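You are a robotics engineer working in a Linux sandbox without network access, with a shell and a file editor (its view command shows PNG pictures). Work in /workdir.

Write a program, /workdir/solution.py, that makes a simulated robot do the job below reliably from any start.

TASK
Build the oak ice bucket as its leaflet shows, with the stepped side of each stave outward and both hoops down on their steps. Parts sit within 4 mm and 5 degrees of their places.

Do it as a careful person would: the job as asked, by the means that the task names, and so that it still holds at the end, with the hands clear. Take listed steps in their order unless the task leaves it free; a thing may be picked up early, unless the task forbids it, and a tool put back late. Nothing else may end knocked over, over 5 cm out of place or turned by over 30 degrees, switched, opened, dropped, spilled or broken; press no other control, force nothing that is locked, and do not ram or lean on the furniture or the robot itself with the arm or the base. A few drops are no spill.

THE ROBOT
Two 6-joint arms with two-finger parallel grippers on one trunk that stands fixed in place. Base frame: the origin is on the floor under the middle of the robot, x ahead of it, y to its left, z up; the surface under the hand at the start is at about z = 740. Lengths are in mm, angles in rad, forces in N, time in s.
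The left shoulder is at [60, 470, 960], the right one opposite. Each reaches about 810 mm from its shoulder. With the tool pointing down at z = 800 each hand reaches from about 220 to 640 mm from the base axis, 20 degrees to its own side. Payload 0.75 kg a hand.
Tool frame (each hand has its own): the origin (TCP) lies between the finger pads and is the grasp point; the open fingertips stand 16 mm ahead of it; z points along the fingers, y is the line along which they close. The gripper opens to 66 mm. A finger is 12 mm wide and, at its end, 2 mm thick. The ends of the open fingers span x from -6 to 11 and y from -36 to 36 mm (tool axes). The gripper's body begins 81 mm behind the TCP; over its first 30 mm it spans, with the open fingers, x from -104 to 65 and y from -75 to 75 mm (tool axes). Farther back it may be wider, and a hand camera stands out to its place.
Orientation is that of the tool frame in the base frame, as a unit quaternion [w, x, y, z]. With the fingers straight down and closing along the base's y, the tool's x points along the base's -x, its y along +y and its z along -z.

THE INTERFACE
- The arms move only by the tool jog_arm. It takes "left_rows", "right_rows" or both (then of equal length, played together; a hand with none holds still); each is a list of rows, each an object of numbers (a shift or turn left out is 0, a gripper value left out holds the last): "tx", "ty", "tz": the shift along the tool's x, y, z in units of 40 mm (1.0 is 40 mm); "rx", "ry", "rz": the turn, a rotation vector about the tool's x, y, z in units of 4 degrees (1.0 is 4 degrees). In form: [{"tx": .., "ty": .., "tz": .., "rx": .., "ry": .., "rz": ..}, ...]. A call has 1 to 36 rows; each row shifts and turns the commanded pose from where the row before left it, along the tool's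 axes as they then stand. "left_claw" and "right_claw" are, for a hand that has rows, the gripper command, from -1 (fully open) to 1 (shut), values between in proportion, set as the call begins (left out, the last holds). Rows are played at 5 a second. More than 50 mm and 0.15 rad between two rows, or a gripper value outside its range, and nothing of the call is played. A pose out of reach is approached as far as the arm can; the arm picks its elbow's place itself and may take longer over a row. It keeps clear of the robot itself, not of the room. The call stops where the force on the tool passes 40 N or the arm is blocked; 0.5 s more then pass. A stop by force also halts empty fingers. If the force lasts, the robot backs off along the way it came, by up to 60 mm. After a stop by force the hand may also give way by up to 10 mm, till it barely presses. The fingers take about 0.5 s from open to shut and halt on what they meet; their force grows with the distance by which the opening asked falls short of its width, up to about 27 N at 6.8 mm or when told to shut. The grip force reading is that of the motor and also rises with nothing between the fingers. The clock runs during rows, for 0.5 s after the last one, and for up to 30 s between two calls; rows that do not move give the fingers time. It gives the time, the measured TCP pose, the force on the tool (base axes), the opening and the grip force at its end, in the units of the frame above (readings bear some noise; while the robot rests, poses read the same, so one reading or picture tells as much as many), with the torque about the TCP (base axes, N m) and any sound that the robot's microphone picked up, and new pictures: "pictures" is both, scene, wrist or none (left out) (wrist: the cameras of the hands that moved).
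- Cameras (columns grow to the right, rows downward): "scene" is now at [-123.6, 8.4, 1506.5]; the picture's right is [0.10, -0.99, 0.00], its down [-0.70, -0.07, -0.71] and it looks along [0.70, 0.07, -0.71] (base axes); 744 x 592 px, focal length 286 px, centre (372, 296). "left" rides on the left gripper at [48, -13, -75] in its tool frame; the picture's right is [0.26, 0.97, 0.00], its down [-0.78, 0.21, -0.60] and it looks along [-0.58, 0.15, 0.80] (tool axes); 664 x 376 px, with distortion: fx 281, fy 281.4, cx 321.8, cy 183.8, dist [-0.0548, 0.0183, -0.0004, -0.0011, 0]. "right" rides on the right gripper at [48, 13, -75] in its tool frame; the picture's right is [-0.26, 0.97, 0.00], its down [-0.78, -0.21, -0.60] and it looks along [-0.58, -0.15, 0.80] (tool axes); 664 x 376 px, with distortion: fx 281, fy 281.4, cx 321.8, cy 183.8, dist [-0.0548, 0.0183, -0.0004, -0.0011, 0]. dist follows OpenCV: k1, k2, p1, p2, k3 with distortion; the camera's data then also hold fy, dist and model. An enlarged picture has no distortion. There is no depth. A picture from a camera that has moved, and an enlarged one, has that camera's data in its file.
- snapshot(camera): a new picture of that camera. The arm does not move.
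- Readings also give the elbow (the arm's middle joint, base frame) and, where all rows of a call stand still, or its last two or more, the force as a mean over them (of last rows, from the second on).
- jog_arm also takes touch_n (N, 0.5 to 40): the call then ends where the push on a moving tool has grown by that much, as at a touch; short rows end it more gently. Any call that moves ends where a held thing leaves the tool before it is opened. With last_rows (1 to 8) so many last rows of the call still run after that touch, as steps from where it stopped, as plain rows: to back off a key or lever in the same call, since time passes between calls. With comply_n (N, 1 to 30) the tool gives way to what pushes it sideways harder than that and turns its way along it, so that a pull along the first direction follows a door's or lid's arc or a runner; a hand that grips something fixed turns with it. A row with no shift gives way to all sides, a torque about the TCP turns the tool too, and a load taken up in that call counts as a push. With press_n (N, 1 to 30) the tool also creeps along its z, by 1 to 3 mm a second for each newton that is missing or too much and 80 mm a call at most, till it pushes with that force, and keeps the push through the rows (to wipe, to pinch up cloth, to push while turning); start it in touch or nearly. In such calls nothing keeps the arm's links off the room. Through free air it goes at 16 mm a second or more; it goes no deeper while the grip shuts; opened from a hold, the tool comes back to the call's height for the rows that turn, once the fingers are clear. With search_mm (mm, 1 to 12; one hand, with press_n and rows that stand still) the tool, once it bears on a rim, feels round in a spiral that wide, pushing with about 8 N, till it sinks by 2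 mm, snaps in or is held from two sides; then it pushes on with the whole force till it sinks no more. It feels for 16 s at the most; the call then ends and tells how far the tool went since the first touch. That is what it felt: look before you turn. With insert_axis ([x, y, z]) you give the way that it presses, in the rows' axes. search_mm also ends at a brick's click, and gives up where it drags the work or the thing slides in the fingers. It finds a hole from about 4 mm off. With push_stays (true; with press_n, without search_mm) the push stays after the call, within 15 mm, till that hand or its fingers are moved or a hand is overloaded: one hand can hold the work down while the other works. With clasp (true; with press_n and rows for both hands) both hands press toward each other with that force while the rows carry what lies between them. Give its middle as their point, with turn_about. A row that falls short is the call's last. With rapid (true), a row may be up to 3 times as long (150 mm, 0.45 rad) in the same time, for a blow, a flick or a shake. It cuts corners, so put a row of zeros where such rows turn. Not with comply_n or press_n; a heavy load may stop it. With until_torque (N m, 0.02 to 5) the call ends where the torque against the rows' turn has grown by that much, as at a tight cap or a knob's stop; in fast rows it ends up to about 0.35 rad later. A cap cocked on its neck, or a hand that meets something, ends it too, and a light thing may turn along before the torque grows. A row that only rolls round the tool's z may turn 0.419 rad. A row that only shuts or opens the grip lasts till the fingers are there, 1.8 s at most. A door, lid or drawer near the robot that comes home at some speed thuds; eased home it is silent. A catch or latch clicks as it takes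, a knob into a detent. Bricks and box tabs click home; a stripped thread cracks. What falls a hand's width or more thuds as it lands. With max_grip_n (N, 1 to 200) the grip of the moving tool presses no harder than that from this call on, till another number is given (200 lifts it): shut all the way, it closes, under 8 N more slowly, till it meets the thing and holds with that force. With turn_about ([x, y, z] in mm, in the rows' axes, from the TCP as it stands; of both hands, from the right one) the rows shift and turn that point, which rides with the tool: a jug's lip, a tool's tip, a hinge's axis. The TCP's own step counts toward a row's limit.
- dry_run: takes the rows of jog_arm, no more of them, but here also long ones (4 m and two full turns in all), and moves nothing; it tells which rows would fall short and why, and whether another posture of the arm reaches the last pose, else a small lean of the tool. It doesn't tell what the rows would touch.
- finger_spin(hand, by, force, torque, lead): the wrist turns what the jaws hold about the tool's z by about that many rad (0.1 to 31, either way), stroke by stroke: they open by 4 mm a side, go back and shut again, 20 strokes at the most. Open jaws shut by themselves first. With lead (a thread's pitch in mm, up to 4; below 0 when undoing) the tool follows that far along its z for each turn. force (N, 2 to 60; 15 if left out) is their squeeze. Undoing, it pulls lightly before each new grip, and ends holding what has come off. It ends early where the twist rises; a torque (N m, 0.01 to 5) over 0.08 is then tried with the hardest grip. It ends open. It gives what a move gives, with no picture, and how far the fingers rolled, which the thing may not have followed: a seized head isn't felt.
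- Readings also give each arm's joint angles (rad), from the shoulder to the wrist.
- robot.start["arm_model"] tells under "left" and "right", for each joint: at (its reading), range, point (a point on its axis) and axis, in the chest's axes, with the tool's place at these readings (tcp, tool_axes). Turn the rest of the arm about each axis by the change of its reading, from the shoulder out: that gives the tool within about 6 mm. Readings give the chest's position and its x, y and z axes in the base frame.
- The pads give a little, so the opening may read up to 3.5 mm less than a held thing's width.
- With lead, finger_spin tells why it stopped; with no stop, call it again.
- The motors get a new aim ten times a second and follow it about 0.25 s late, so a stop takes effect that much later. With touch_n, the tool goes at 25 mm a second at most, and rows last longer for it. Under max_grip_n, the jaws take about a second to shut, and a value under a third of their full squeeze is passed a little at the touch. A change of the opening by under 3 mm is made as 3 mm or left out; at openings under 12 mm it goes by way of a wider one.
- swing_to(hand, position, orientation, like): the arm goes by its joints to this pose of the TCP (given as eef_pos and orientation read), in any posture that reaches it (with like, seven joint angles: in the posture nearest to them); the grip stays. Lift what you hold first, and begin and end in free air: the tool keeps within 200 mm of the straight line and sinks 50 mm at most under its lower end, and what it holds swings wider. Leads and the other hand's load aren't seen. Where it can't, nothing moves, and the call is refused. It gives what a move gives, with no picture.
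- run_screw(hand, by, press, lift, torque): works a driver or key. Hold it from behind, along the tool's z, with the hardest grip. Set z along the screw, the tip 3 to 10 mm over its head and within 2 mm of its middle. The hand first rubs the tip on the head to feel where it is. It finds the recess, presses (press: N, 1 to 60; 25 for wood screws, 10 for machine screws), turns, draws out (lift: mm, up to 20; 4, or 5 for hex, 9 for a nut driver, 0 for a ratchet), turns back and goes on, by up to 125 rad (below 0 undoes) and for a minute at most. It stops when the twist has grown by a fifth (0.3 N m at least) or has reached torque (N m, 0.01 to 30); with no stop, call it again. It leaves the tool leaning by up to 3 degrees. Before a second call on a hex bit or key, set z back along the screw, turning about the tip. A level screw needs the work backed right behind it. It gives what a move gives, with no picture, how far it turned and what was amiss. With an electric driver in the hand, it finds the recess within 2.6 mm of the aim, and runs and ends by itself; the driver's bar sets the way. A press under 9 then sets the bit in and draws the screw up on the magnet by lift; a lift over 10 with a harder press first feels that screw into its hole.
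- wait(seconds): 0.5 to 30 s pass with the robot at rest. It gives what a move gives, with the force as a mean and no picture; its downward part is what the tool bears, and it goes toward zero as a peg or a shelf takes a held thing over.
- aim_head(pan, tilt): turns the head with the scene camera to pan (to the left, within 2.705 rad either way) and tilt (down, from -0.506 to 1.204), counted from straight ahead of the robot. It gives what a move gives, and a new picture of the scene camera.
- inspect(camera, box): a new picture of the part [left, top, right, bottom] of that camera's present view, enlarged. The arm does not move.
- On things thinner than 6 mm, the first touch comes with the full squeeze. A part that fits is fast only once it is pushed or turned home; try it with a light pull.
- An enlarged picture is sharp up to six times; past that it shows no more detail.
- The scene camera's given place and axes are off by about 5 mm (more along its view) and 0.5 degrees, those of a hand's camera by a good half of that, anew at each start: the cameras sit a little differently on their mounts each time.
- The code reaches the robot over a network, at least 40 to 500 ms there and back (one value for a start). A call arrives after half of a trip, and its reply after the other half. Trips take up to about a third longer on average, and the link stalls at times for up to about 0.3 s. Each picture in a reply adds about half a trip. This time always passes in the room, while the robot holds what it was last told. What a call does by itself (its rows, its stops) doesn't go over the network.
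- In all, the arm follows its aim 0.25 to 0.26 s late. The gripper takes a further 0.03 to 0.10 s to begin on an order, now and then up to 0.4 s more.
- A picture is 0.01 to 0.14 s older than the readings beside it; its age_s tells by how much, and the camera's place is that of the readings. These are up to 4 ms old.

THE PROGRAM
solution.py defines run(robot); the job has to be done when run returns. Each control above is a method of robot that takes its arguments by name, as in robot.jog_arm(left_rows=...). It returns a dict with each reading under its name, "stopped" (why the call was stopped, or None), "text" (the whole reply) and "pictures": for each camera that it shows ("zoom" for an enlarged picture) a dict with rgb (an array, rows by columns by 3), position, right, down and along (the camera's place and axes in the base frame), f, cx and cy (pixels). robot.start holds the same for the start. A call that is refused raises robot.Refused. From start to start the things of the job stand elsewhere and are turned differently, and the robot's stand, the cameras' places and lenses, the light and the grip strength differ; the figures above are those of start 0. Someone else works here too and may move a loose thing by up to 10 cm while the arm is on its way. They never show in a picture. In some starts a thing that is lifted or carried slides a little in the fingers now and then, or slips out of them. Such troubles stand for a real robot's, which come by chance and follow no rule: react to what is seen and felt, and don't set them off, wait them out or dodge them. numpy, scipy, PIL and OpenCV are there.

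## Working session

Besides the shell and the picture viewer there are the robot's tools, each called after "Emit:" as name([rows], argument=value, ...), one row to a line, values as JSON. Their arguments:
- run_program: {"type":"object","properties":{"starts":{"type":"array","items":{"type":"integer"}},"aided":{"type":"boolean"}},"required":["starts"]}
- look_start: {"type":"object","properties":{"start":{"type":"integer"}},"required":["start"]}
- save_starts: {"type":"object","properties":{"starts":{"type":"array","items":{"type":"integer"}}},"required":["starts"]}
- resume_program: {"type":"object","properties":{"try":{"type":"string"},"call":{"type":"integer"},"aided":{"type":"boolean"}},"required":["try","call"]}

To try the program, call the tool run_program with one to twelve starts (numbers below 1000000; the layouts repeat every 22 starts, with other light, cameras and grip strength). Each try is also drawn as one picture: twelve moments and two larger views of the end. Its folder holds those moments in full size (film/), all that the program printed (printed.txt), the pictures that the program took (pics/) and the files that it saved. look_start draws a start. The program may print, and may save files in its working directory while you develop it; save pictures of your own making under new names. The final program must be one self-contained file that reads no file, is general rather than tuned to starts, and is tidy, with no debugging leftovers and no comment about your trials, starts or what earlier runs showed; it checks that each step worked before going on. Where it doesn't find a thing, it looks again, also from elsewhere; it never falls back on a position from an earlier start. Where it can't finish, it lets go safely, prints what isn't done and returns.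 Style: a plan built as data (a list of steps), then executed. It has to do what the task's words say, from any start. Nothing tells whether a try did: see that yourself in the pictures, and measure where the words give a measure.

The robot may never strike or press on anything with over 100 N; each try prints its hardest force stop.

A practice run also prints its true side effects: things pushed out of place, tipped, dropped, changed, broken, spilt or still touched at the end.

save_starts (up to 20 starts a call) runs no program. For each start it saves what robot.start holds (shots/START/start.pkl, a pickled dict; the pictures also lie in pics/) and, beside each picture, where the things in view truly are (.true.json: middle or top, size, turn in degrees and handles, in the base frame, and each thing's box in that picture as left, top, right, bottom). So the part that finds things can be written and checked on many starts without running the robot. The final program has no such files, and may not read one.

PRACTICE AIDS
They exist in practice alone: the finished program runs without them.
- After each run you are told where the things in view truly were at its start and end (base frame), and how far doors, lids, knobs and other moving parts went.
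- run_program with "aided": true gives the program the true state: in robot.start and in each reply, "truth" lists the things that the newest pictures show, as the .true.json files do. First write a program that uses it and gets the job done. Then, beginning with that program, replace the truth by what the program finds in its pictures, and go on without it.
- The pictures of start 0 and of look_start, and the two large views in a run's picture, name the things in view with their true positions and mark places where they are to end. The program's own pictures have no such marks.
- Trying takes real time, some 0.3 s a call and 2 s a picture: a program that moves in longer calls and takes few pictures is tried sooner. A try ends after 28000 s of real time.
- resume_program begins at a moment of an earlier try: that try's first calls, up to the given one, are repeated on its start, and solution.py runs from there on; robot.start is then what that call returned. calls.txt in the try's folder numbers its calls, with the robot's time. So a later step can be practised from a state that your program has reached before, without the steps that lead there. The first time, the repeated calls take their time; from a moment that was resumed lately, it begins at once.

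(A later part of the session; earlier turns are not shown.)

```bash
cd /workdir; wc -l src/*.py dev/*.py; cat src/p10_geometry.py src/p20_vision.py
```

```text
   230 src/p10_geometry.py
   341 src/p20_vision.py
   196 src/p30_parts.py
   169 src/p35_staves.py
   307 src/p40_robot.py
    70 src/p45_calibration.py
   224 src/p50_grips.py
   211 src/p55_bench.py
   304 src/p60_staves.py
    95 src/p65_bottom.py
   176 src/p70_rounds.py
    65 src/p90_plan.py
     6 dev/build.py
    15 dev/cal.py
    22 dev/cal2.py
    30 dev/cal3.py
    44 dev/cal4.py
    29 dev/dbg.py
   107 dev/det.py
    18 dev/edge0.py
    21 dev/evaldet.py
    27 dev/exp.py
    51 dev/geom.py
    19 dev/geom2.py
   124 dev/harness.py
    91 dev/kin.py
    15 dev/plotramp.py
     6 dev/q.py
    49 dev/see.py
     9 dev/show.py
     9 dev/stiff.py
    10 dev/t2.py
    15 dev/t3.py
     6 dev/t_bottom.py
    26 dev/t_cross.py
     7 dev/t_p2.py
    12 dev/t_pick.py
    27 dev/t_rests.py
    10 dev/t_round.py
   151 dev/vis.py
    25 dev/x1.py
  3369 total
"""Builds the oak ice bucket: twelve staves, two hoops, the liner and the lid.

Lengths are in mm, angles in rad, poses are 4 x 4 matrices in the base frame.
"""
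import collections
import contextlib
import copy
import functools
import itertools
from dataclasses import dataclass, field

import cv2
import numpy as np
from scipy.spatial import ConvexHull, cKDTree
from scipy.spatial.transform import Rotation

# ---------------------------------------------------------------- geometry

UP = np.array([0.0, 0.0, 1.0])


def rot(vector):
    return cv2.Rodrigues(np.asarray(vector, float))[0]


def rot_x(angle):
    return rot([angle, 0, 0])


def rot_y(angle):
    return rot([0, angle, 0])


def rot_z(angle):
    return rot([0, 0, angle])


def rotvec(R):
    return Rotation.from_matrix(R).as_rotvec()


def frame(R=None, origin=(0, 0, 0)):
    T = np.eye(4)
    T[:3, 3] = origin
    if R is not None:
        T[:3, :3] = R
    return T


def shift(x=0.0, y=0.0, z=0.0):
    return frame(None, (x, y, z))


def inv(T):
    return frame(T[:3, :3].T, -T[:3, :3].T @ T[:3, 3])


def apply(T, points):
    return np.asarray(points, float) @ T[:3, :3].T + T[:3, 3]


def norm(v):
    return np.linalg.norm(v, axis=-1)


def unit(v):
    v = np.asarray(v, float)
    return v / norm(v)[..., None]


def heading(v):
    return np.arctan2(v[1], v[0])


def nudge(T, x):
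    """Poses shifted by x[:3] and turned about their origins by x[3:], in base axes."""
    T = T.copy()
    T[..., :3, 3] += x[..., :3]
    T[..., :3, :3] = Rotation.from_rotvec(x[..., 3:]).as_matrix() @ T[..., :3, :3]
    return T


def difference(A, B):
    """The nudge that takes pose A to pose B."""
    return np.r_[B[:3, 3] - A[:3, 3], rotvec(B[:3, :3] @ A[:3, :3].T)]


def alike(A, B, distance, angle):
    d = difference(A, B)
    return norm(d[:3]) < distance and norm(d[3:]) < angle


def about(point, R):
    """The motion that turns by R about a point."""
    return frame(R, point - R @ point)


def between(A, B, step=12.0, turn=0.06):
    """Poses along the straight way from A (left out) to B."""
    d = difference(A, B)
    count = max(1, int(np.ceil(max(norm(d[:3]) / step, norm(d[3:]) / turn))))
    return [nudge(A, d * i / count) for i in range(1, count + 1)]


def adjust(misfits, prior, tolerances):
    """The unknowns, about as large as `prior`, that make the misfits small; outliers count little."""
    x = np.zeros(len(prior))
    for tolerance in tolerances:
        error = np.ravel(misfits(x * prior))
        J = np.array([np.ravel(misfits((x + 1e-4 * step) * prior)) - error for step in np.eye(len(x))]) / 1e-4
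        weighted = J / (1 + (error / tolerance) ** 2)
        x -= np.linalg.solve(weighted @ J.T + np.eye(len(x)), weighted @ error + x)
    return x * prior


def ring(radius, z, count=48):
    angles = np.linspace(0, 2 * np.pi, count + 1)
    return np.c_[radius * np.cos(angles), radius * np.sin(angles), np.full(count + 1, z)]


def drum(centre, radius, low, high, count=12):
    return np.r_[ring(radius, low, count), ring(radius, high, count)] + [centre[0], centre[1], 0]


def corners(x, y, z):
    return np.array(list(itertools.product(x, y, z)), float)


def sides(hull):
    """The planes that bound a convex body, as outward normal and offset."""
    planes = ConvexHull(hull).equations
    return np.float32(planes[np.unique(planes[:, :3].round(3), axis=0, return_index=True)[1]])


def surface(hulls, step=4.0):
    """Points spread over the faces of convex bodies."""
    points = []
    for hull in hulls:
        for a, b, c in hull[ConvexHull(hull).simplices]:
            count = int(max(norm(a - b), norm(b - c), norm(c - a)) / step) + 1
            i, j = np.triu_indices(count + 1)
            points.append(a + np.outer(j / count, b - a) + np.outer(i / count, c - b))
    points = np.concatenate(points)
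    return np.float32(points[np.unique(np.rint(points / step), axis=0, return_index=True)[1]])


class Body:
    """Convex pieces that move together."""

    def __init__(self, hulls):
        self.vertices = np.concatenate(hulls)
        planes = [sides(hull) for hull in hulls]
        self.sides = np.array([np.resize(some, (max(map(len, planes)), 4)) for some in planes])

    def gap(self, T, cloud, limit=50.0):
        """How far the body at pose T stays from the points, up to a limit; below 0 if it takes some in."""
        M = np.float32(inv(T))
        local = M[:3, :3] @ cloud.T + M[:3, 3:]
        low, high = self.vertices.min(0)[:, None] - limit, self.vertices.max(0)[:, None] + limit
        local = local[:, ((local > low) & (local < high)).all(0)]
        return (self.sides[..., :3] @ local + self.sides[..., 3:]).max(1).min(initial=limit)

    def height(self, T):
        return (T[..., 2, :3] @ self.vertices.T).min(-1) + T[..., 2, 3]


# -------------------------------------------------------------- kinematics

SIDE = {"left": 1, "right": -1}
UPPER_ARM, ELBOW_BEND, FOREARM, HAND = np.hypot(60, 300), np.arctan2(60, 300), 300.0, 200.0
JOINT_LOW = np.array([-3.05, -1.81, 0.035, -3.05, -1.83, -3.05])
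JOINT_HIGH = np.array([3.05, 1.22, 3.10, 3.05, 2.19, 3.05])


def shoulder(side):
    return np.array([60.0, 470.0 * side, 960.0])


def chain(side, q):
    """The tool's pose, and a point and the axis of each joint."""
    base = shoulder(side)
    R1 = rot_z(-side * q[0])
    R2 = R1 @ rot_y(q[1])
    R3 = R2 @ rot_y(q[2] - np.pi / 2)
    R4 = R3 @ rot_x(-side * q[3])
    R5 = R4 @ rot_y(q[4])
    R6 = R5 @ rot_x(-side * q[5])
    elbow = base + R2 @ [60, 0, 300]
    wrist = elbow + FOREARM * R3[:, 0]
    tool = frame(np.array([-R6[:, 2], R6[:, 1], R6[:, 0]]).T, wrist + HAND * R6[:, 0])
    axes = [-side * R1[:, 2], R1[:, 1], R1[:, 1], -side * R3[:, 0], R4[:, 1], -side * R5[:, 0]]
    return tool, np.array([base, base, elbow, wrist, wrist, wrist]), np.array(axes)


def forward(side, q):
    return chain(side, q)[0]


def postures(side, T):
    """All joint angles, elbow up, that put the tool at T."""
    d = T[:3, 3] - HAND * T[:3, 2] - shoulder(side)
    reach = norm(d)
    if not 120 < reach < UPPER_ARM + FOREARM - 0.2:
        return []
    waist = heading(d)
    lift = (np.pi / 2 - np.arctan2(d[2], np.hypot(d[0], d[1])) - ELBOW_BEND
            - np.arccos((UPPER_ARM ** 2 + reach ** 2 - FOREARM ** 2) / (2 * UPPER_ARM * reach)))
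    elbow = np.arccos((reach ** 2 - UPPER_ARM ** 2 - FOREARM ** 2) / (2 * UPPER_ARM * FOREARM)) + ELBOW_BEND
    M = (rot_z(waist) @ rot_y(lift + elbow - np.pi / 2)).T @ (T[:3, [2, 1, 0]] * [1, 1, -1])
    found = [np.array([-side * waist, lift, elbow,
                       -side * np.arctan2(flip * M[1, 0], -flip * M[2, 0]),
                       flip * np.arccos(min(1.0, max(-1.0, M[0, 0]))),
                       -side * np.arctan2(flip * M[0, 1], flip * M[0, 2])]) for flip in (1, -1)]
    return [q for q in found if (q > JOINT_LOW).all() and (q < JOINT_HIGH).all()]


def nearest_posture(side, T, like):
    return min(postures(side, T), key=lambda q: np.abs(q - like).sum(), default=None)


def gravity_torque(side, q):
    """Rough torque of the arm's own weight about each joint, in N m."""
    tool, points, axes = chain(side, q)
    links = [(0.8, (points[1] + points[2]) / 2, 2), (0.7, (points[2] + points[3]) / 2, 3),
             (0.8, apply(tool, [-12, 0, -120]), 6)]
    torque = np.zeros(6)
    for mass, centre, count in links:
        lever = centre - points[:count]
        torque[:count] += 9.81e-3 * mass * (lever[:, 0] * axes[:count, 1] - lever[:, 1] * axes[:count, 0])
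    return torque
from p10_geometry import *
# ------------------------------------------------------------ edge matching

BINS = 16


def edge_kernel(angle):
    y, x = np.mgrid[-7:8, -7:8]
    across = x * np.cos(angle) + y * np.sin(angle)
    along = y * np.cos(angle) - x * np.sin(angle)
    kernel = across * np.exp(-0.5 * (across / 0.8) ** 2 - 0.5 * (along / 2.6) ** 2)
    return np.float32(kernel / (kernel * across).sum())


KERNELS = [edge_kernel(k * np.pi / BINS) for k in range(BINS)]


def peak_offset(before, peak, after):
    return 0.5 * (before - after) / np.minimum(before - 2 * peak + after, -1e-9)


def given_pose(picture):
    U, _, V = np.linalg.svd(np.c_[picture["right"], picture["down"], picture["along"]])
    return frame(U @ V, picture["position"])


class Camera:
    """A pinhole camera at a pose."""

    def __init__(self, picture, pose):
        self.height, self.width = picture["rgb"].shape[:2]
        self.f = picture["f"]
        self.centre = np.array([picture["cx"], picture["cy"]]) - 0.5
        self.pose = pose

    @property
    def eye(self):
        return self.pose[:3, 3]

    def project(self, points):
        X = apply(inv(self.pose), points)
        return X[..., :2] / np.maximum(X[..., 2:], 5) * self.f + self.centre

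    def rays(self, pixels):
        flat = (np.asarray(pixels) - self.centre) / self.f
        return unit(np.concatenate([flat, np.ones(flat.shape[:-1] + (1,))], -1) @ self.pose[:3, :3].T)

    def on_plane(self, pixels, z):
        rays = self.rays(pixels)
        return self.eye + rays * ((z - self.eye[2]) / np.minimum(rays[..., 2], -1e-3))[..., None]

    def scale(self, point):
        """Pixels to the millimetre at a point."""
        return self.f / ((point - self.eye) @ self.pose[:3, 2])

    def depths(self, hulls):
        """For every second pixel, how far off the nearest of these convex bodies is."""
        depth = np.full(((self.height + 1) // 2, (self.width + 1) // 2), np.inf, np.float32)
        for hull in hulls:
            local = apply(inv(self.pose), hull)
            pixels = self.project(hull) / 2
            low, high = np.clip([pixels.min(0), pixels.max(0) + 2], 0, depth.shape[::-1]).astype(int)
            if local[:, 2].max() < 5 or (low == high).any():
                continue
            u, v = (np.float32((2 * np.arange(low[n], high[n]) + 0.5 - self.centre[n]) / self.f) for n in (0, 1))
            enter, leave = np.float32(1), np.float32(1e4)
            for a, b, c, d in sides(local):
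                slope = a * u + (b * v + c)[:, None]
                cross = -d / np.where(slope == 0, 1e-9, slope)
                enter = np.where(slope < 0, np.maximum(enter, cross), enter)
                leave = np.where(slope < 0, leave, np.minimum(leave, cross))
            patch = depth[low[1]:high[1], low[0]:high[0]]
            np.minimum(patch, enter, out=patch, where=enter < leave)
        return depth


class View(Camera):
    """An undistorted picture reduced to its sharp edges; `hiders` are bodies to leave out."""

    def __init__(self, picture, pose, hiders=()):
        super().__init__(picture, pose)
        self.rgb = picture["rgb"]
        self.given = given_pose(picture)
        self.depth = self.depths(hiders)
        self.hidden = np.isfinite(self.depth).repeat(2, 0).repeat(2, 1)[:self.height, :self.width]
        self._find_edges()
        self._index_edges()

    def behind(self, hulls):
        """This view, knowing that these bodies hide what lies behind them."""
        view = copy.copy(self)
        view.depth = np.minimum(self.depth, self.depths(hulls))
        return view

    def moved(self, motion):
        view = copy.copy(self)
        view.pose = motion @ self.pose
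        return view

    def besides(self, shape, T):
        """This view without what a thing hides, and without the thing's own edges."""
        view = self.behind(shape.placed(T))
        match = Match(self, shape, T[None])
        seen = match.length[0] > 0
        if seen.any():
            samples = np.c_[match.x[0], match.y[0]][seen]
            normals = np.c_[match.nx[0], match.ny[0]][seen]
            scale = match.scale[0, seen].mean()
            distance, near = cKDTree(samples).query(self.place, k=4, distance_upper_bound=4 * scale + 1)
            near = np.minimum(near, len(samples) - 1)
            across = np.abs(((self.place[:, None] - samples[near]) * normals[near]).sum(-1))
            parallel = np.abs((self.normal[:, None] * normals[near]).sum(-1)) > 0.95
            own = (np.isfinite(distance) & parallel & (across < 0.8 + 0.7 * scale)).any(1)
            view.weight = np.where(own, 0.2 * self.weight, self.weight)
        return view

    def _find_edges(self):
        grey = np.sqrt(np.float32(self.rgb) @ np.float32([0.35, 0.5, 0.15]) + 12)
        response = np.array([cv2.filter2D(grey, -1, kernel) for kernel in KERNELS])
        noise = 1.48 * np.median(np.abs(response[2::4, ::3, ::3]))
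        strong = np.maximum(response.max(0), -response.min(0)) > max(2 * noise, 0.02)
        y, x = np.array(np.nonzero((strong & ~self.hidden)[5:-5, 5:-5])) + 5
        size = np.abs(response[:, y, x])
        k, n = size.argmax(0), np.arange(len(x))
        peak, sign = size[k, n], np.sign(response[k, y, x])
        angle = (k + peak_offset(size[k - 1, n], peak, size[(k + 1) % BINS, n])) * np.pi / BINS

        def beside(across, along=0):
            u = x + across * np.cos(angle) - along * np.sin(angle)
            v = y + across * np.sin(angle) + along * np.cos(angle)
            i, j = v.astype(int), u.astype(int)
            u, v = u - j, v - i
            return sign * ((response[k, i, j] * (1 - u) + response[k, i, j + 1] * u) * (1 - v)
                           + (response[k, i + 1, j] * (1 - u) + response[k, i + 1, j + 1] * u) * v)

        before, after = beside(-1), beside(1)
        crest = (peak >= before) & (peak > after)
        x, y, k, peak, sign, angle, before, after = (
            a[crest] for a in (x, y, k, peak, sign, angle, before, after))
        flanks = np.array([beside(-2.2), beside(2.2)])
        sharpness = (peak - np.maximum(0, np.minimum(flanks, peak).mean(0))) / np.hypot(2.6 * noise, 0.07)
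        halo = (flanks.min(0) < -3.5 * peak) | (np.minimum(beside(0, -3), beside(0, 3)) < 0.25 * peak)
        weight = sharpness ** 3 / (1 + sharpness ** 3) * ~halo
        keep = np.nonzero(weight > max(0.35, np.sort(weight)[-60000:].min(initial=1)))[0]
        normal = np.c_[np.cos(angle), np.sin(angle)]
        place = np.c_[x, y] + normal * peak_offset(before, peak, after)[:, None]
        # Edge 0 stands for "none near".
        self.pixel = np.r_[[[0, 0]], np.c_[x, y][keep]]
        self.place = np.float32(np.r_[[[-999, -999]], place[keep]])
        self.normal = np.float32(np.r_[[[1, 0]], normal[keep]])
        self.angle, self.weight, self.contrast = (
            np.float32(np.r_[0, a[keep]]) for a in (angle % np.pi, weight, peak))

    def _index_edges(self):
        self.nearest = np.zeros((BINS, self.height, self.width), np.uint16)
        self.density = np.zeros((BINS, self.height // 4 + 1, self.width // 4 + 1), np.float32)
        for k in range(BINS):
            parallel = np.abs((self.angle * BINS / np.pi - k + BINS / 2) % BINS - BINS / 2) < 1.25
            parallel[0] = True
            edges = np.nonzero(parallel)[0]
            x, y = self.pixel[edges].T
            blank = np.ones((self.height, self.width), np.uint8)
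            blank[y, x] = 0
            labels = cv2.distanceTransformWithLabels(blank, cv2.DIST_L2, 3, labelType=cv2.DIST_LABEL_PIXEL)[1]
            self.nearest[k] = np.r_[0, edges][labels]
            np.add.at(self.density[k], (y // 4, x // 4), self.weight[edges] / 16)
            self.density[k] = cv2.GaussianBlur(self.density[k], (0, 0), 2.5)


class Shape:
    """Samples along a solid's edges, with a table of the directions from which each is seen.

    A line is (points, window); a window (nx, ny, nz, low, high) limits the cosine between
    that normal and the way to the eye. Edges that fall within `merge` mm count as one.
    With `windowed`, the windows alone say what is seen.
    """

    def __init__(self, lines, hulls, step=4.0, merge=0.0, windowed=False):
        samples, windows = [], []
        for points, window in lines:
            for a, b in itertools.pairwise(np.array(points, float)):
                count = max(1, round(norm(b - a) / step))
                samples += [np.r_[a + (b - a) * (i + 0.5) / count, unit(b - a), norm(b - a) / count]
                            for i in range(count)]
                windows += [window or (0, 0, 0, -1, 1)] * count
        samples, windows = np.float32(samples), np.float32(windows)
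        self.points, self.tangents, self.lengths = samples[:, :3].copy(), samples[:, 3:6].copy(), samples[:, 6]
        self.hulls = [np.array(hull, float) for hull in hulls]
        turn, tilt = (np.mgrid[-36:36, 0:60].reshape(2, -1) + 0.5) * [[np.pi / 36], [np.pi / 60]]
        ways = np.float32(np.c_[np.cos(turn) * np.sin(tilt), np.sin(turn) * np.sin(tilt), np.cos(tilt)])
        facing = ways @ windows[:, :3].T
        seen = (facing > windows[:, 3]) & (facing < windows[:, 4])
        for hull in [] if windowed else self.hulls:
            seen &= self._misses(hull, ways)
        self.seen = np.float32(seen)
        if merge:
            self.seen /= 1 + self._doubles(ways, step, merge)
        self.seen = np.float16(self.seen)

    def _misses(self, hull, ways):
        enter = np.full((len(ways), len(self.points)), 0.3, np.float32)
        leave = np.full_like(enter, 1e4)
        for plane in sides(hull):
            slope = ways @ plane[:3]
            slope[np.abs(slope) < 1e-5] = 1e-5
            cross = -(self.points @ plane[:3] + plane[3] + 0.12) / slope[:, None]
            enter[slope < 0] = np.maximum(enter[slope < 0], cross[slope < 0])
            leave[slope > 0] = np.minimum(leave[slope > 0], cross[slope > 0])
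        return enter >= leave

    def _doubles(self, ways, step, merge):
        apart = self.points[:, None] - self.points
        along = np.abs((apart * self.tangents).sum(2))
        i, j = np.nonzero((np.abs(self.tangents @ self.tangents.T) > 0.9) & (along < 0.75 * step)
                          & (norm(apart) < 40) & (norm(np.cross(apart, self.tangents)) > 0.3))
        doubles = np.zeros_like(self.seen)
        for a, b in zip(i, j):
            gap = (ways @ np.cross(self.tangents[a], apart[a, b])) ** 2
            gap /= np.maximum(1 - (ways @ self.tangents[a]) ** 2, 1e-3)
            overlap = min(1, 0.35 * (self.lengths[a] + self.lengths[b]) / (along[a, b] + 0.5 * step))
            doubles[:, a] += self.seen[:, b] * np.exp(-gap / merge ** 2) * overlap
        return doubles

    def visible(self, eyes):
        d = eyes[:, None] - self.points
        turn = np.minimum((np.arctan2(d[..., 1], d[..., 0]) + np.pi) * (36 / np.pi), 71).astype(int)
        tilt = np.minimum(np.arctan2(np.hypot(d[..., 0], d[..., 1]), d[..., 2]) * (60 / np.pi), 59).astype(int)
        return np.float32(self.seen[turn * 60 + tilt, np.arange(len(self.points))])

    def placed(self, T):
        return [apply(T, hull) for hull in self.hulls]


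class Assembly(Shape):
    """Shapes matched as one; a part is (shape, pose, how much its edges count)."""

    def __init__(self, parts):
        self.parts = parts
        self.points = np.float32(np.concatenate([apply(T, shape.points) for shape, T, _ in parts]))
        self.tangents = np.float32(np.concatenate([shape.tangents @ T[:3, :3].T for shape, T, _ in parts]))
        self.lengths = np.concatenate([shape.lengths * share for shape, _, share in parts])
        self.hulls = [hull for shape, T, _ in parts for hull in shape.placed(T)]

    def visible(self, eyes):
        return np.concatenate([shape.visible(apply(inv(T), eyes)) for shape, T, _ in self.parts], 1)


class Match:
    """A shape at n poses, projected into a view; each sample paired with the nearest like edge."""

    def __init__(self, view, shape, poses):
        self.view = view
        M = np.float32(inv(view.pose) @ poses)
        back = M[:, :3, :3].transpose(0, 2, 1)
        self.lever = shape.points @ back
        X, D = self.lever + M[:, None, :3, 3], shape.tangents @ back
        depth = np.maximum(X[..., 2], 10)
        self.u, self.v, self.scale = X[..., 0] / depth, X[..., 1] / depth, np.float32(view.f) / depth
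        du, dv = D[..., 0] - self.u * D[..., 2], D[..., 1] - self.v * D[..., 2]
        length = np.hypot(du, dv) + 1e-6
        self.nx, self.ny = -dv / length, du / length
        self.x = self.u * np.float32(view.f) + np.float32(view.centre[0])
        self.y = self.v * np.float32(view.f) + np.float32(view.centre[1])
        i = np.clip(self.y + 0.5, 0, view.height - 1).astype(int)
        j = np.clip(self.x + 0.5, 0, view.width - 1).astype(int)
        k = np.rint(np.arctan2(self.ny, self.nx) * (BINS / np.pi)).astype(int) % BINS
        self.cell = k, i // 4, j // 4
        self.visible = shape.visible(-(back @ M[:, :3, 3:])[..., 0])
        inside = ((i > 5) & (i < view.height - 6) & (j > 5) & (j < view.width - 6) & ~view.hidden[i, j]
                  & (depth < view.depth[i // 2, j // 2] + 3))
        self.length = self.visible * inside * shape.lengths * np.minimum(length, 1)
        edge = view.nearest[k, i, j]
        dx, dy = view.place[edge, 0] - self.x, view.place[edge, 1] - self.y
        self.error = dx * self.nx + dy * self.ny
        self.miss = self.error ** 2 + 0.5 * np.maximum(np.abs(dy * self.nx - dx * self.ny) - 1.5, 0) ** 2
        self.strength = view.weight[edge]

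    def normal_equations(self, sigma):
        """Robust least squares for a nudge of each pose, with edges trusted to sigma mm."""
        variance = np.maximum((sigma * self.scale) ** 2, 0.6)
        weight = 0.1 * self.length * self.strength / variance / (1 + self.miss / variance) ** 2
        slope = np.stack([self.nx, self.ny, -self.nx * self.u - self.ny * self.v], -1) * self.scale[..., None]
        R = np.float32(self.view.pose[:3, :3].T)
        J = np.concatenate([slope @ R, np.cross(self.lever, slope) @ R], -1)
        weighted = (J * weight[..., None]).transpose(0, 2, 1)
        return weighted @ J, (weighted @ self.error[..., None])[..., 0]

    def hits(self, sigma):
        return self.strength * np.exp(-0.5 * self.miss / np.maximum(sigma * self.scale, 0.7) ** 2)

    def score(self, sigma):
        """Log odds that the edges come from the shape and not from chance."""
        chance = np.minimum(self.view.density[self.cell] * 2.5 * np.maximum(sigma * self.scale, 0.7) + 0.06, 1)
        return (self.length * np.log(0.45 + 0.55 * self.hits(sigma) / chance)).sum(-1)


LOOSE = (8, 8, 8, 0.2, 0.2, 0.2)
LEVEL = (8, 8, 0.01, 1e-5, 1e-5, 0.1)
FINE = (2, 1.2, 0.8, 0.5, 0.4, 0.3)


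def refine(views, shape, poses, sigmas=FINE, freedom=LOOSE):
    """The poses drawn onto the edges, by no more than about `freedom`."""
    stiffness, moved = 1 / np.square(freedom), np.zeros((len(poses), 6))
    for sigma in sigmas:
        H, b = np.diag(stiffness), -stiffness * moved
        for view in views:
            dH, db = Match(view, shape, poses).normal_equations(sigma)
            H, b = H + dH, b + db
        step = np.linalg.solve(H, b[..., None])[..., 0]
        poses, moved = nudge(poses, step), moved + step
    return poses


def score(views, shape, poses, sigma=0.4):
    return sum(Match(view, shape, poses).score(sigma) for view in views)


def support(views, shape, T):
    """The share of a shape's visible edges that the views show at this pose."""
    matches = [Match(view, shape, T[None]) for view in views]
    return sum((m.length * m.hits(0.5)).sum() for m in matches) / (40 + sum(m.length.sum() for m in matches))


def fit(views, shape, guess, spread, tries=24, rounds=2, freedom=LOOSE):
    """The best pose within about `spread` of the guess, and its score."""
    rng = np.random.default_rng(0)
    for n in range(rounds):
        jumps = rng.normal(size=(tries, 6)) * spread * np.linspace(0, 1, tries)[:, None] / (1 + n)
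        poses = refine(views, shape, nudge(np.repeat(guess[None], tries, 0), jumps), freedom=freedom)
        scores = score(views, shape, poses)
        guess = poses[scores.argmax()]
    return guess, scores.max()


def search(views, shape, poses, freedom=LOOSE, count=40):
    """The best pose near any of many, and its score."""
    rough = np.concatenate([score(views, shape, part, 2.0) for part in np.array_split(poses, len(poses) // 300 + 1)])
    poses = refine(views, shape, poses[np.argsort(-rough)[:count]], (3,) + FINE, freedom)
    scores = score(views, shape, poses)
    return poses[scores.argmax()], scores.max()
```

```bash
cd /workdir; cat src/p30_parts.py src/p35_staves.py
```

```text
from p20_vision import *
# ------------------------------------------------------------------- parts

TABLE_Z = 740.0
TRAY_Z = 748.0
BOTTOM_HEIGHT = 26.0
SLOT_RING = 62.0
SLOTS = 12
STAVE_HALF = 62.0
SHOULDER = -48.2
STAVE_TOP = 110.2
STAVE_BACK = 58.95
STAVE_WEDGE = np.radians(14.7)
STAVE_PROFILE = [(71.9, SHOULDER), (71.9, -30.1), (69.0, -30.1), (69.0, 29.9),
                 (66.0, 29.9), (66.0, 58.0), (63.5, STAVE_HALF)]
TENON = (-8.75, 8.75), (-3.25, 3.25), (-STAVE_HALF, SHOULDER)


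def box_edges(x, y, z):
    round_trip = [[x[0], y[0]], [x[1], y[0]], [x[1], y[1]], [x[0], y[1]], [x[0], y[0]]]
    return ([([p + [h] for p in round_trip], None) for h in z]
            + [([p + [z[0]], p + [z[1]]], None) for p in round_trip[:4]])


def stave_solid(pieces=4):
    """x runs across the stave, y to its stepped side, z from the tenon to the top."""
    def point(radius, side, z):
        return [radius * np.sin(side * STAVE_WEDGE), radius * np.cos(side * STAVE_WEDGE) - SLOT_RING, z]

    def arc(radius, z):
        return [point(radius, side, z) for side in np.linspace(-1, 1, pieces + 1)]

    def back(z):
        return [point(STAVE_BACK, side, z) for side in (-1, 1)]

    rim = STAVE_PROFILE + [(STAVE_BACK, STAVE_HALF), (STAVE_BACK, SHOULDER), STAVE_PROFILE[0]]
    lines = [(arc(*p), None) for p in STAVE_PROFILE] + [(back(z), None) for z in (STAVE_HALF, SHOULDER)]
    lines += [([point(r, side, z) for r, z in rim], None) for side in (-1, 1)] + box_edges(*TENON)
    lines += [(back(STAVE_PROFILE[n][1]), (0, -1, 0, 0.2, 2)) for n in (2, 4)]
    hulls = [corners(*TENON)]
    for n in (0, 2, 4):
        for side in (-0.67, -0.33, 0, 0.33, 0.67):
            grazing = np.sin(side * STAVE_WEDGE), np.cos(side * STAVE_WEDGE), 0, -0.043, 0.043
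            lines.append(([point(r, side, z) for r, z in STAVE_PROFILE[n:n + 2]], grazing))
        section = [(STAVE_PROFILE[n][0], SHOULDER)] + STAVE_PROFILE[n + 1:n + 3]
        hulls.append(sum((arc(*p) for p in section), []) + back(SHOULDER) + back(section[-1][1]))
    return lines, hulls


def long_edges(lines, hulls):
    return [([a, b], window) for points, window in lines for a, b in itertools.pairwise(points)
            if norm(np.subtract(a, b)) > 6], hulls


def bottom_solid():
    """The origin is the middle of the top face; slot 0 lies along x."""
    slot = np.array(box_edges((SLOT_RING - 3.65, SLOT_RING + 3.65), (-9.25, 9.25), (0, 0))[0][0])
    lines = [(slot @ rot_z(k * 2 * np.pi / SLOTS).T, None) for k in range(SLOTS)]
    wood, foot = [(73.5, 0), (73.5, -16)], [(76, -16), (76, -BOTTOM_HEIGHT)]
    return (lines + [(ring(*r), None) for r in wood + foot],
            [np.concatenate([ring(*r) for r in rings]) for rings in (wood, foot)])


def rack_solid():
    """The origin is on the table under the rack's middle; the rails run along y."""
    boxes = [((-109, 109), (-108.5, 108.5), (0, 10))]
    boxes += [((x, x + 10.4), (-105, 105), (10, 24)) for row in (-75, 0, 75) for x in (row - 14, row + 3.6)]
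    return [box_edges(*box)[1] for box in boxes], [corners(*box) for box in boxes]


def circle(radius, z, facing=0):
    """A level circle's lines: all round, or where a wall that faces out (1) or in (-1) shows them."""
    return [([a, b], (*facing * unit((a + b) * [1, 1, 0]), 0.03, 2) if facing else None)
            for a, b in itertools.pairwise(ring(radius, z, 72 if radius > 20 else 20))]


def tube_solid(inner, outer, height):
    """The origin is the middle of the lower end."""
    lines = circle(outer, height) + circle(inner, height) + circle(outer, 0, 1)
    if height < inner:
        lines += circle(inner, 0, -1)
    lines += [([p, p + height * UP], (*unit(p), -0.08, 0.08)) for p in ring(outer, 0, 39)[1:]]
    edges = np.stack([ring(radius, z, 20) for radius in (inner + 0.5, outer + 0.5) for z in (0, height)], 1)
    return lines, [np.r_[a, b] for a, b in itertools.pairwise(edges)]


def lid_solid():
    """The origin is under the plug, on which the lid rests."""
    lines = circle(66, 16) + circle(66, 8, 1) + circle(10, 42.5) + circle(13, 39) + circle(12.5, 31, 1)
    return lines, [drum((0, 0), *size, 20) for size in ((66, 8, 16), (51, 0, 8), (13, 16, 42.5))]


@dataclass(eq=False)
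class Round:
    """A round part: its circles as (radius, z), the height of its place over the bottom, and how to hold it.

    The fingers meet it at `grip` (radius, z), reach `depth` past that, and then stand `width` apart.
    """
    name: str
    shape: Shape
    circles: list
    place: float
    grip: tuple
    depth: float
    width: float

    def __post_init__(self):
        self.points = surface(self.shape.hulls, 5.0)


def tube(name, inner, outer, height, place, depth):
    return Round(name, Shape(*tube_solid(inner, outer, height), step=7.0, windowed=True),
                 [(inner, height), (outer, height), (outer, 0)], place, ((inner + outer) / 2, height), depth, outer - inner)


BLACK_HOOP = tube("black hoop", 69.5, 72.5, 18, 18, 12)
BRASS_HOOP = tube("brass hoop", 66.5, 69.5, 18, 78, 11)
LINER = tube("steel liner", 52, 55, 108, 0, 18)
LID = Round("lid", Shape(*lid_solid(), step=7.0, windowed=True), [(66, 16), (10, 42.5), (13, 39)], 102,
            (0, 36), 12, 26)
ROUNDS = [BLACK_HOOP, BRASS_HOOP, LINER, LID]
RACK = Shape(*rack_solid(), step=12.0)
STAVE = Shape(*stave_solid(), merge=1.3)
STAVE_SKETCH = Shape(*long_edges(*stave_solid(2)), step=13.0, merge=2.5)
BOTTOM = Shape(*bottom_solid(), step=6.0)


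def seat(bottom, slot):
    """The pose of a stave that is home in this slot."""
    return bottom @ frame(rot_z(slot * 2 * np.pi / SLOTS - np.pi / 2)) @ shift(0, SLOT_RING, -SHOULDER)


def round_centres(view, rings, count, cell=2.0):
    """Likely middles (x, y) of level circles, given as (radius, z), best first."""
    votes = np.zeros((600, 900), np.float32)
    corner = np.array([0.0, -900.0])
    tangent = view.normal[:, ::-1] * [-1, 1]
    for radius, z in rings:
        at = view.on_plane(view.place, z)[:, :2]
        along = view.on_plane(view.place + tangent, z)[:, :2] - at
        for sense in (-1, 1):
            spot = np.rint((at + sense * radius * unit(along)[:, ::-1] * [-1, 1] - corner) / cell).astype(int)
            inside = ((spot >= 0) & (spot < votes.shape)).all(1)
            np.add.at(votes, tuple(spot[inside].T), (view.weight * np.minimum(norm(along), 2))[inside])
    votes = cv2.GaussianBlur(votes, (0, 0), 1.5) - cv2.GaussianBlur(votes, (0, 0), 5)
    peaks = np.argwhere(votes == cv2.dilate(votes, np.ones((9, 9))))
    return peaks[np.argsort(-votes[tuple(peaks.T)])[:count]] * cell + corner


def slot_spots(view, scale):
    """Pixels at the middles of small dark patches."""
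    grey = cv2.GaussianBlur(np.float32(view.rgb).mean(2), (0, 0), 1)
    around = cv2.morphologyEx(grey, cv2.MORPH_CLOSE, np.ones((int(12 * scale) | 1,) * 2))
    _, _, stats, middles = cv2.connectedComponentsWithStats(np.uint8((grey < 0.65 * around) & ~view.hidden))
    area = stats[:, cv2.CC_STAT_AREA] / scale ** 2
    return middles[(area > 20) & (area < 260)]


def on_slot_spots(view, centre):
    """The bottom's pose from the dark patches that form a ring about this point, or None."""
    spots = slot_spots(view, max(0.3, view.scale(centre)))
    out = (view.on_plane(spots, centre[2]) - centre).T
    near = np.abs(np.hypot(out[0], out[1]) - SLOT_RING) < 12
    if near.sum() < 6:
        return None
    pitch = 2 * np.pi / SLOTS
    angles = heading(out[:, near])
    yaw = np.angle(np.exp(1j * SLOTS * angles).sum()) / SLOTS
    slots = ring(SLOT_RING, 0, SLOTS)[np.rint((angles - yaw) / pitch).astype(int) % SLOTS]
    guess = frame(rot_z(yaw), centre)
    return nudge(guess, adjust(lambda x: view.project(apply(nudge(guess, x), slots)) - spots[near],
                               np.array([20, 20, 20, 0.1, 0.1, 0.1]), (20, 8, 4, 2, 2)))


def find_bottom(view):
    """The bottom's pose and score, in a view whose own pose may be some degrees off."""
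    top = TABLE_Z + BOTTOM_HEIGHT
    centres = round_centres(view, [(73.5, top), (SLOT_RING + 3.65, top), (SLOT_RING - 3.65, top)], 6)
    guesses = [on_slot_spots(view, np.r_[centre, top]) for centre in centres]
    fits = [fit([view], BOTTOM, guess, [1.5, 1.5, 3, 0.02, 0.02, 0.01]) for guess in guesses if guess is not None]
    return max(fits, key=lambda found: found[1], default=(None, 0))


def find_rounds(view, parts):
    """Pose and score of each of these round parts that the view shows standing on the tray or the table."""
    fits = []
    for part, z in itertools.product(parts, (TRAY_Z, TABLE_Z)):
        centres = round_centres(view, [(radius, z + height) for radius, height in part.circles], 6)
        poses = np.array([shift(x + dx, y + dy, z) for x, y in centres for dx in (-3, 0, 3) for dy in (-3, 0, 3)])
        poses = refine([view], part.shape, poses, freedom=LEVEL)
        fits += [(points, part, T) for points, T in zip(score([view], part.shape, poses), poses)]
    found = {}
    for points, part, T in sorted(fits, key=lambda entry: -entry[0]):
        if points > 150 and part.name not in found and all(norm((T - P)[:2, 3]) > 90 for P, _ in found.values()):
            found[part.name] = T, points
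    return found
from p30_parts import *
# ------------------------------------------------------- finding the staves

STAVE_BODY = Body(STAVE.hulls)
STAVE_POINTS = surface(STAVE.hulls, 3.0)
RACK_POINTS = surface(RACK.hulls)


def find_rack(views, last=None):
    """The rack's pose: near where it last was, or anywhere to the left."""
    grid = itertools.product(np.arange(380, 640, 4), np.arange(120, 420, 20), np.arange(-0.14, 0.15, 0.035))
    rough = [search(views[:1], RACK, np.array([frame(rot_z(yaw), (x, y, TABLE_Z)) for x, y, yaw in grid]), LEVEL)[0]]
    if last is not None:
        rough.append(fit(views, RACK, last, [10, 10, 0, 0, 0, 0.1], tries=60, freedom=LEVEL)[0])
    poses = [T @ shift(x, y) for T in rough for x in (-75, 0, 75) for y in range(-40, 41, 4)]
    return search(views, RACK, np.array(poses), LEVEL)[0]


def stave_templates():
    """Looks of a stave for each slant to the camera, each hung on one of its two long outlines."""
    templates = {}
    middle = np.abs(STAVE_SKETCH.points[:, 2]) < 20
    for slant in np.radians([0, 14, 25, 33, 40, 46, 52, 57, 62, 67, -14, -25, -33, -40, -46, -52, -57, -62, -67]):
        for roll in np.arange(16) * np.pi / 8:
            R = rot_y(np.pi / 2 - slant) @ rot_z(roll)
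            points, tangents = STAVE_SKETCH.points @ R.T, STAVE_SKETCH.tangents @ R.T
            lengths = STAVE_SKETCH.visible(1e4 * R[2:])[0] * STAVE_SKETCH.lengths * norm(tangents[:, :2])
            seen = lengths > 2
            bins = np.rint(heading(tangents[seen].T) * BINS / np.pi).astype(np.int32)
            for sense in (-1, 1):
                x, y, _ = STAVE_SKETCH.points[np.argmax(np.where(middle, sense * points[:, 1], -99))]
                hang = frame(R) @ shift(-x, -y)
                samples = np.float32(hang @ np.c_[STAVE_SKETCH.points[seen], np.ones(seen.sum())].T)
                templates.setdefault(slant, []).append((hang, samples, bins, np.float32(lengths[seen])))
    return templates


TEMPLATES = stave_templates()


def edge_odds(view, sigma):
    """For each direction and every second pixel, the log odds that an outline runs there."""
    y, x = np.mgrid[0:view.height:2, 0:view.width:2]
    odds = np.zeros((BINS,) + x.shape, np.float32)
    for k, edge in enumerate(view.nearest[:, ::2, ::2]):
        miss = (view.place[edge, 0] - np.float32(x)) ** 2 + (view.place[edge, 1] - np.float32(y)) ** 2
        hit = view.weight[edge] * np.exp(miss * np.float32(-0.5 / sigma ** 2))
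        chance = 0.8 * cv2.GaussianBlur(hit, (0, 0), 2.5 * sigma) + 0.15
        odds[k] = np.log(0.45 + 0.55 * hit / chance) * ~view.hidden[::2, ::2]
    odds[:, [0, -1]] = odds[:, :, [0, -1]] = -0.2
    return odds


def straight_edges(view, wanted, scale):
    """Points on long straight edges, a few millimetres apart, and the edges' directions."""
    place, tangent = view.place[wanted], view.normal[wanted, ::-1] * [-1, 1]
    k = np.rint(view.angle[wanted] * BINS / np.pi).astype(int) % BINS
    support, direction = np.zeros(len(k)), np.zeros(tangent.shape)
    for along in np.linspace(-10, 10, 8) * scale:
        probe = place + tangent * along
        x, y = np.clip(probe + 0.5, 0, [view.width - 1, view.height - 1]).astype(int).T
        edge = view.nearest[k, y, x]
        weight = view.weight[edge] * (norm(view.place[edge] - probe) < 1 + 0.08 * abs(along))
        support += weight / 8
        direction += (weight * along)[:, None] * (view.place[edge] - place)
    order = np.argsort(-support)[:(support > 0.6).sum()]
    cells = np.c_[place[order] // (4 * scale), k[order] // 4]
    order = order[np.sort(np.unique(cells, axis=0, return_index=True)[1])[:2000]]
    return place[order], unit(direction[order])


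def stave_guesses(view, wanted, count=800):
    """Rough poses of staves that have an outline among the wanted edges."""
    scale = view.scale(view.on_plane(view.place[wanted].mean(0), TABLE_Z + 25))
    place, direction = straight_edges(view, wanted, scale)
    place, direction = np.r_[place, place], np.r_[direction, -direction]
    odds = edge_odds(view, 1.7 * scale)
    _, height, width = odds.shape
    odds = np.tile(odds.ravel(), 3)
    z = -view.rays(place)
    x = view.rays(place + direction) + z
    x = unit(x - z * (x * z).sum(1)[:, None])
    hooks = np.tile(np.eye(4), (len(place), 1, 1))
    hooks[:, :3, :3] = np.stack([x, np.cross(z, x), z], -1)
    first_bin = np.rint(np.arctan2(direction[:, 0], -direction[:, 1]) * BINS / np.pi).astype(np.int32) % BINS + BINS
    u, v = view.centre / 2 + 0.5
    lens = np.array([[view.f / 2, 0, u], [0, view.f / 2, v], [0, 0, 1]]) @ inv(view.pose)[:3]
    scores, poses = [np.zeros(0)], [hooks[:0]]
    for slant, templates in TEMPLATES.items():
        rise = np.abs(np.cos(slant) * x[:, 2] + np.sin(slant) * z[:, 2])
        some = (rise < 0.6) | (rise > 0.85)
        if not some.any():
            continue
        placed = hooks[some]
        placed[:, :3, 3] = view.on_plane(place[some], TABLE_Z + 18 + 52 * rise[some])
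        stack = np.float32(lens @ placed).transpose(1, 0, 2).reshape(-1, 4)
        table = []
        for _, samples, bins, lengths in templates:
            u, v, w = (stack @ samples).reshape(3, len(placed), -1)
            rows = (first_bin[some, None] - bins) * height + np.clip(v / w, 0, height - 1).astype(np.int32)
            table.append(odds.take(rows * width + np.clip(u / w, 0, width - 1).astype(np.int32), mode="clip") @ lengths)
        scores.append(np.max(table, 0) - 25 * np.minimum(rise, 1 - rise)[some])
        poses.append(placed @ np.array([hang for hang, *_ in templates])[np.argmax(table, 0)])
    poses = np.concatenate(poses)[np.argsort(-np.concatenate(scores))[:12 * count]]
    taken = collections.defaultdict(itertools.count)
    ranks = np.array([next(taken[tuple(cell)]) for cell in view.project(poses[:, :3, 3]) // (25 * scale)])
    return poses[ranks < 14][:count]


def distinct(poses, scores, count, distance, angle):
    """The best poses that differ from each other by this much."""
    poses, chosen = poses[np.argsort(-scores)], []
    while len(poses) and len(chosen) < count:
        chosen.append(poses[0])
        change = poses - poses[0]
        poses = poses[(norm(change[:, :3, 3]) > distance) | (norm(norm(change[:, :3, :3])) > 1.41 * angle)]
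    return np.array(chosen).reshape(-1, 4, 4)


def turned_about(T):
    """The four poses in which a stave fills about the same room."""
    return [T @ shift(y=2) @ frame(np.diag(signs)) @ shift(y=-2)
            for signs in ((1, 1, 1), (-1, -1, 1), (-1, 1, -1), (1, -1, -1))]


def polish(views, T):
    """The best pose among a stave's turned and slightly moved versions, and its score."""
    rng = np.random.default_rng(0)
    poses = np.repeat(turned_about(T), (14, 6, 6, 6), 0)
    jumps = rng.normal(size=(len(poses), 6)) * [1, 1, 1, 0.015, 0.015, 0.015]
    jumps += np.outer(rng.normal(size=len(poses)), np.r_[4 * T[:3, 2], 0, 0, 0])
    jumps += np.outer(rng.normal(size=len(poses)), np.r_[0, 0, 0, 0.15 * T[:3, 2]])
    jumps[0] = 0
    poses = refine(views, STAVE, nudge(poses, jumps), FINE[:-1])
    scores = score(views, STAVE, poses)
    return poses[scores.argmax()], scores.max()


def find_staves(views, wanted, solids, known=(), least=150):
    """Poses and scores of the staves that the views agree on, best first.

    `wanted` tells for points whether to look there; `solids` are points that no stave can hold.
    """
    guesses = [np.reshape(known, (-1, 4, 4))]
    for view in views:
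        edges = wanted(view.on_plane(view.place, TABLE_Z + 20)) & (view.weight > 0.3)
        poses = stave_guesses(view, edges) if edges.sum() > 50 else []
        if len(poses):
            poses = refine([view], STAVE_SKETCH, poses, (2.5, 1.6, 1.0, 0.7))
            poses = distinct(poses, score([view], STAVE_SKETCH, poses, 0.8), 120, 6, 0.3)
            rays = np.c_[unit(poses[:, :3, 3] - view.eye), np.zeros((len(poses), 3))]
            guesses += [nudge(poses, rays * depth) for depth in range(-24, 25, 8)]
    poses = refine(views, STAVE_SKETCH, np.concatenate(guesses), (3, 2, 1.3, 0.8))
    poses = distinct(poses, score(views, STAVE_SKETCH, poses, 0.8), 200, 3, 0.2)
    poses = refine(views, STAVE, poses, (1, 0.7, 0.5))
    found = []
    for _ in range(30):
        poses = poses[[-6 < STAVE_BODY.height(T) - TABLE_Z < 50 and STAVE_BODY.gap(T, solids, 1) > -2.5
                       for T in poses]]
        scores = score(views, STAVE, poses) if len(poses) else np.zeros(1)
        if scores.max() < 0.7 * least:
            break
        T, points = polish(views, poses[scores.argmax()])
        poses = np.delete(poses, scores.argmax(), 0)
        if points > least and STAVE_BODY.gap(T, solids, 1) > -2.5:
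            found.append((T, points))
            views = [view.besides(STAVE, T) for view in views]
            solids = np.r_[solids, np.float32(apply(T, STAVE_POINTS))]
    return found
```

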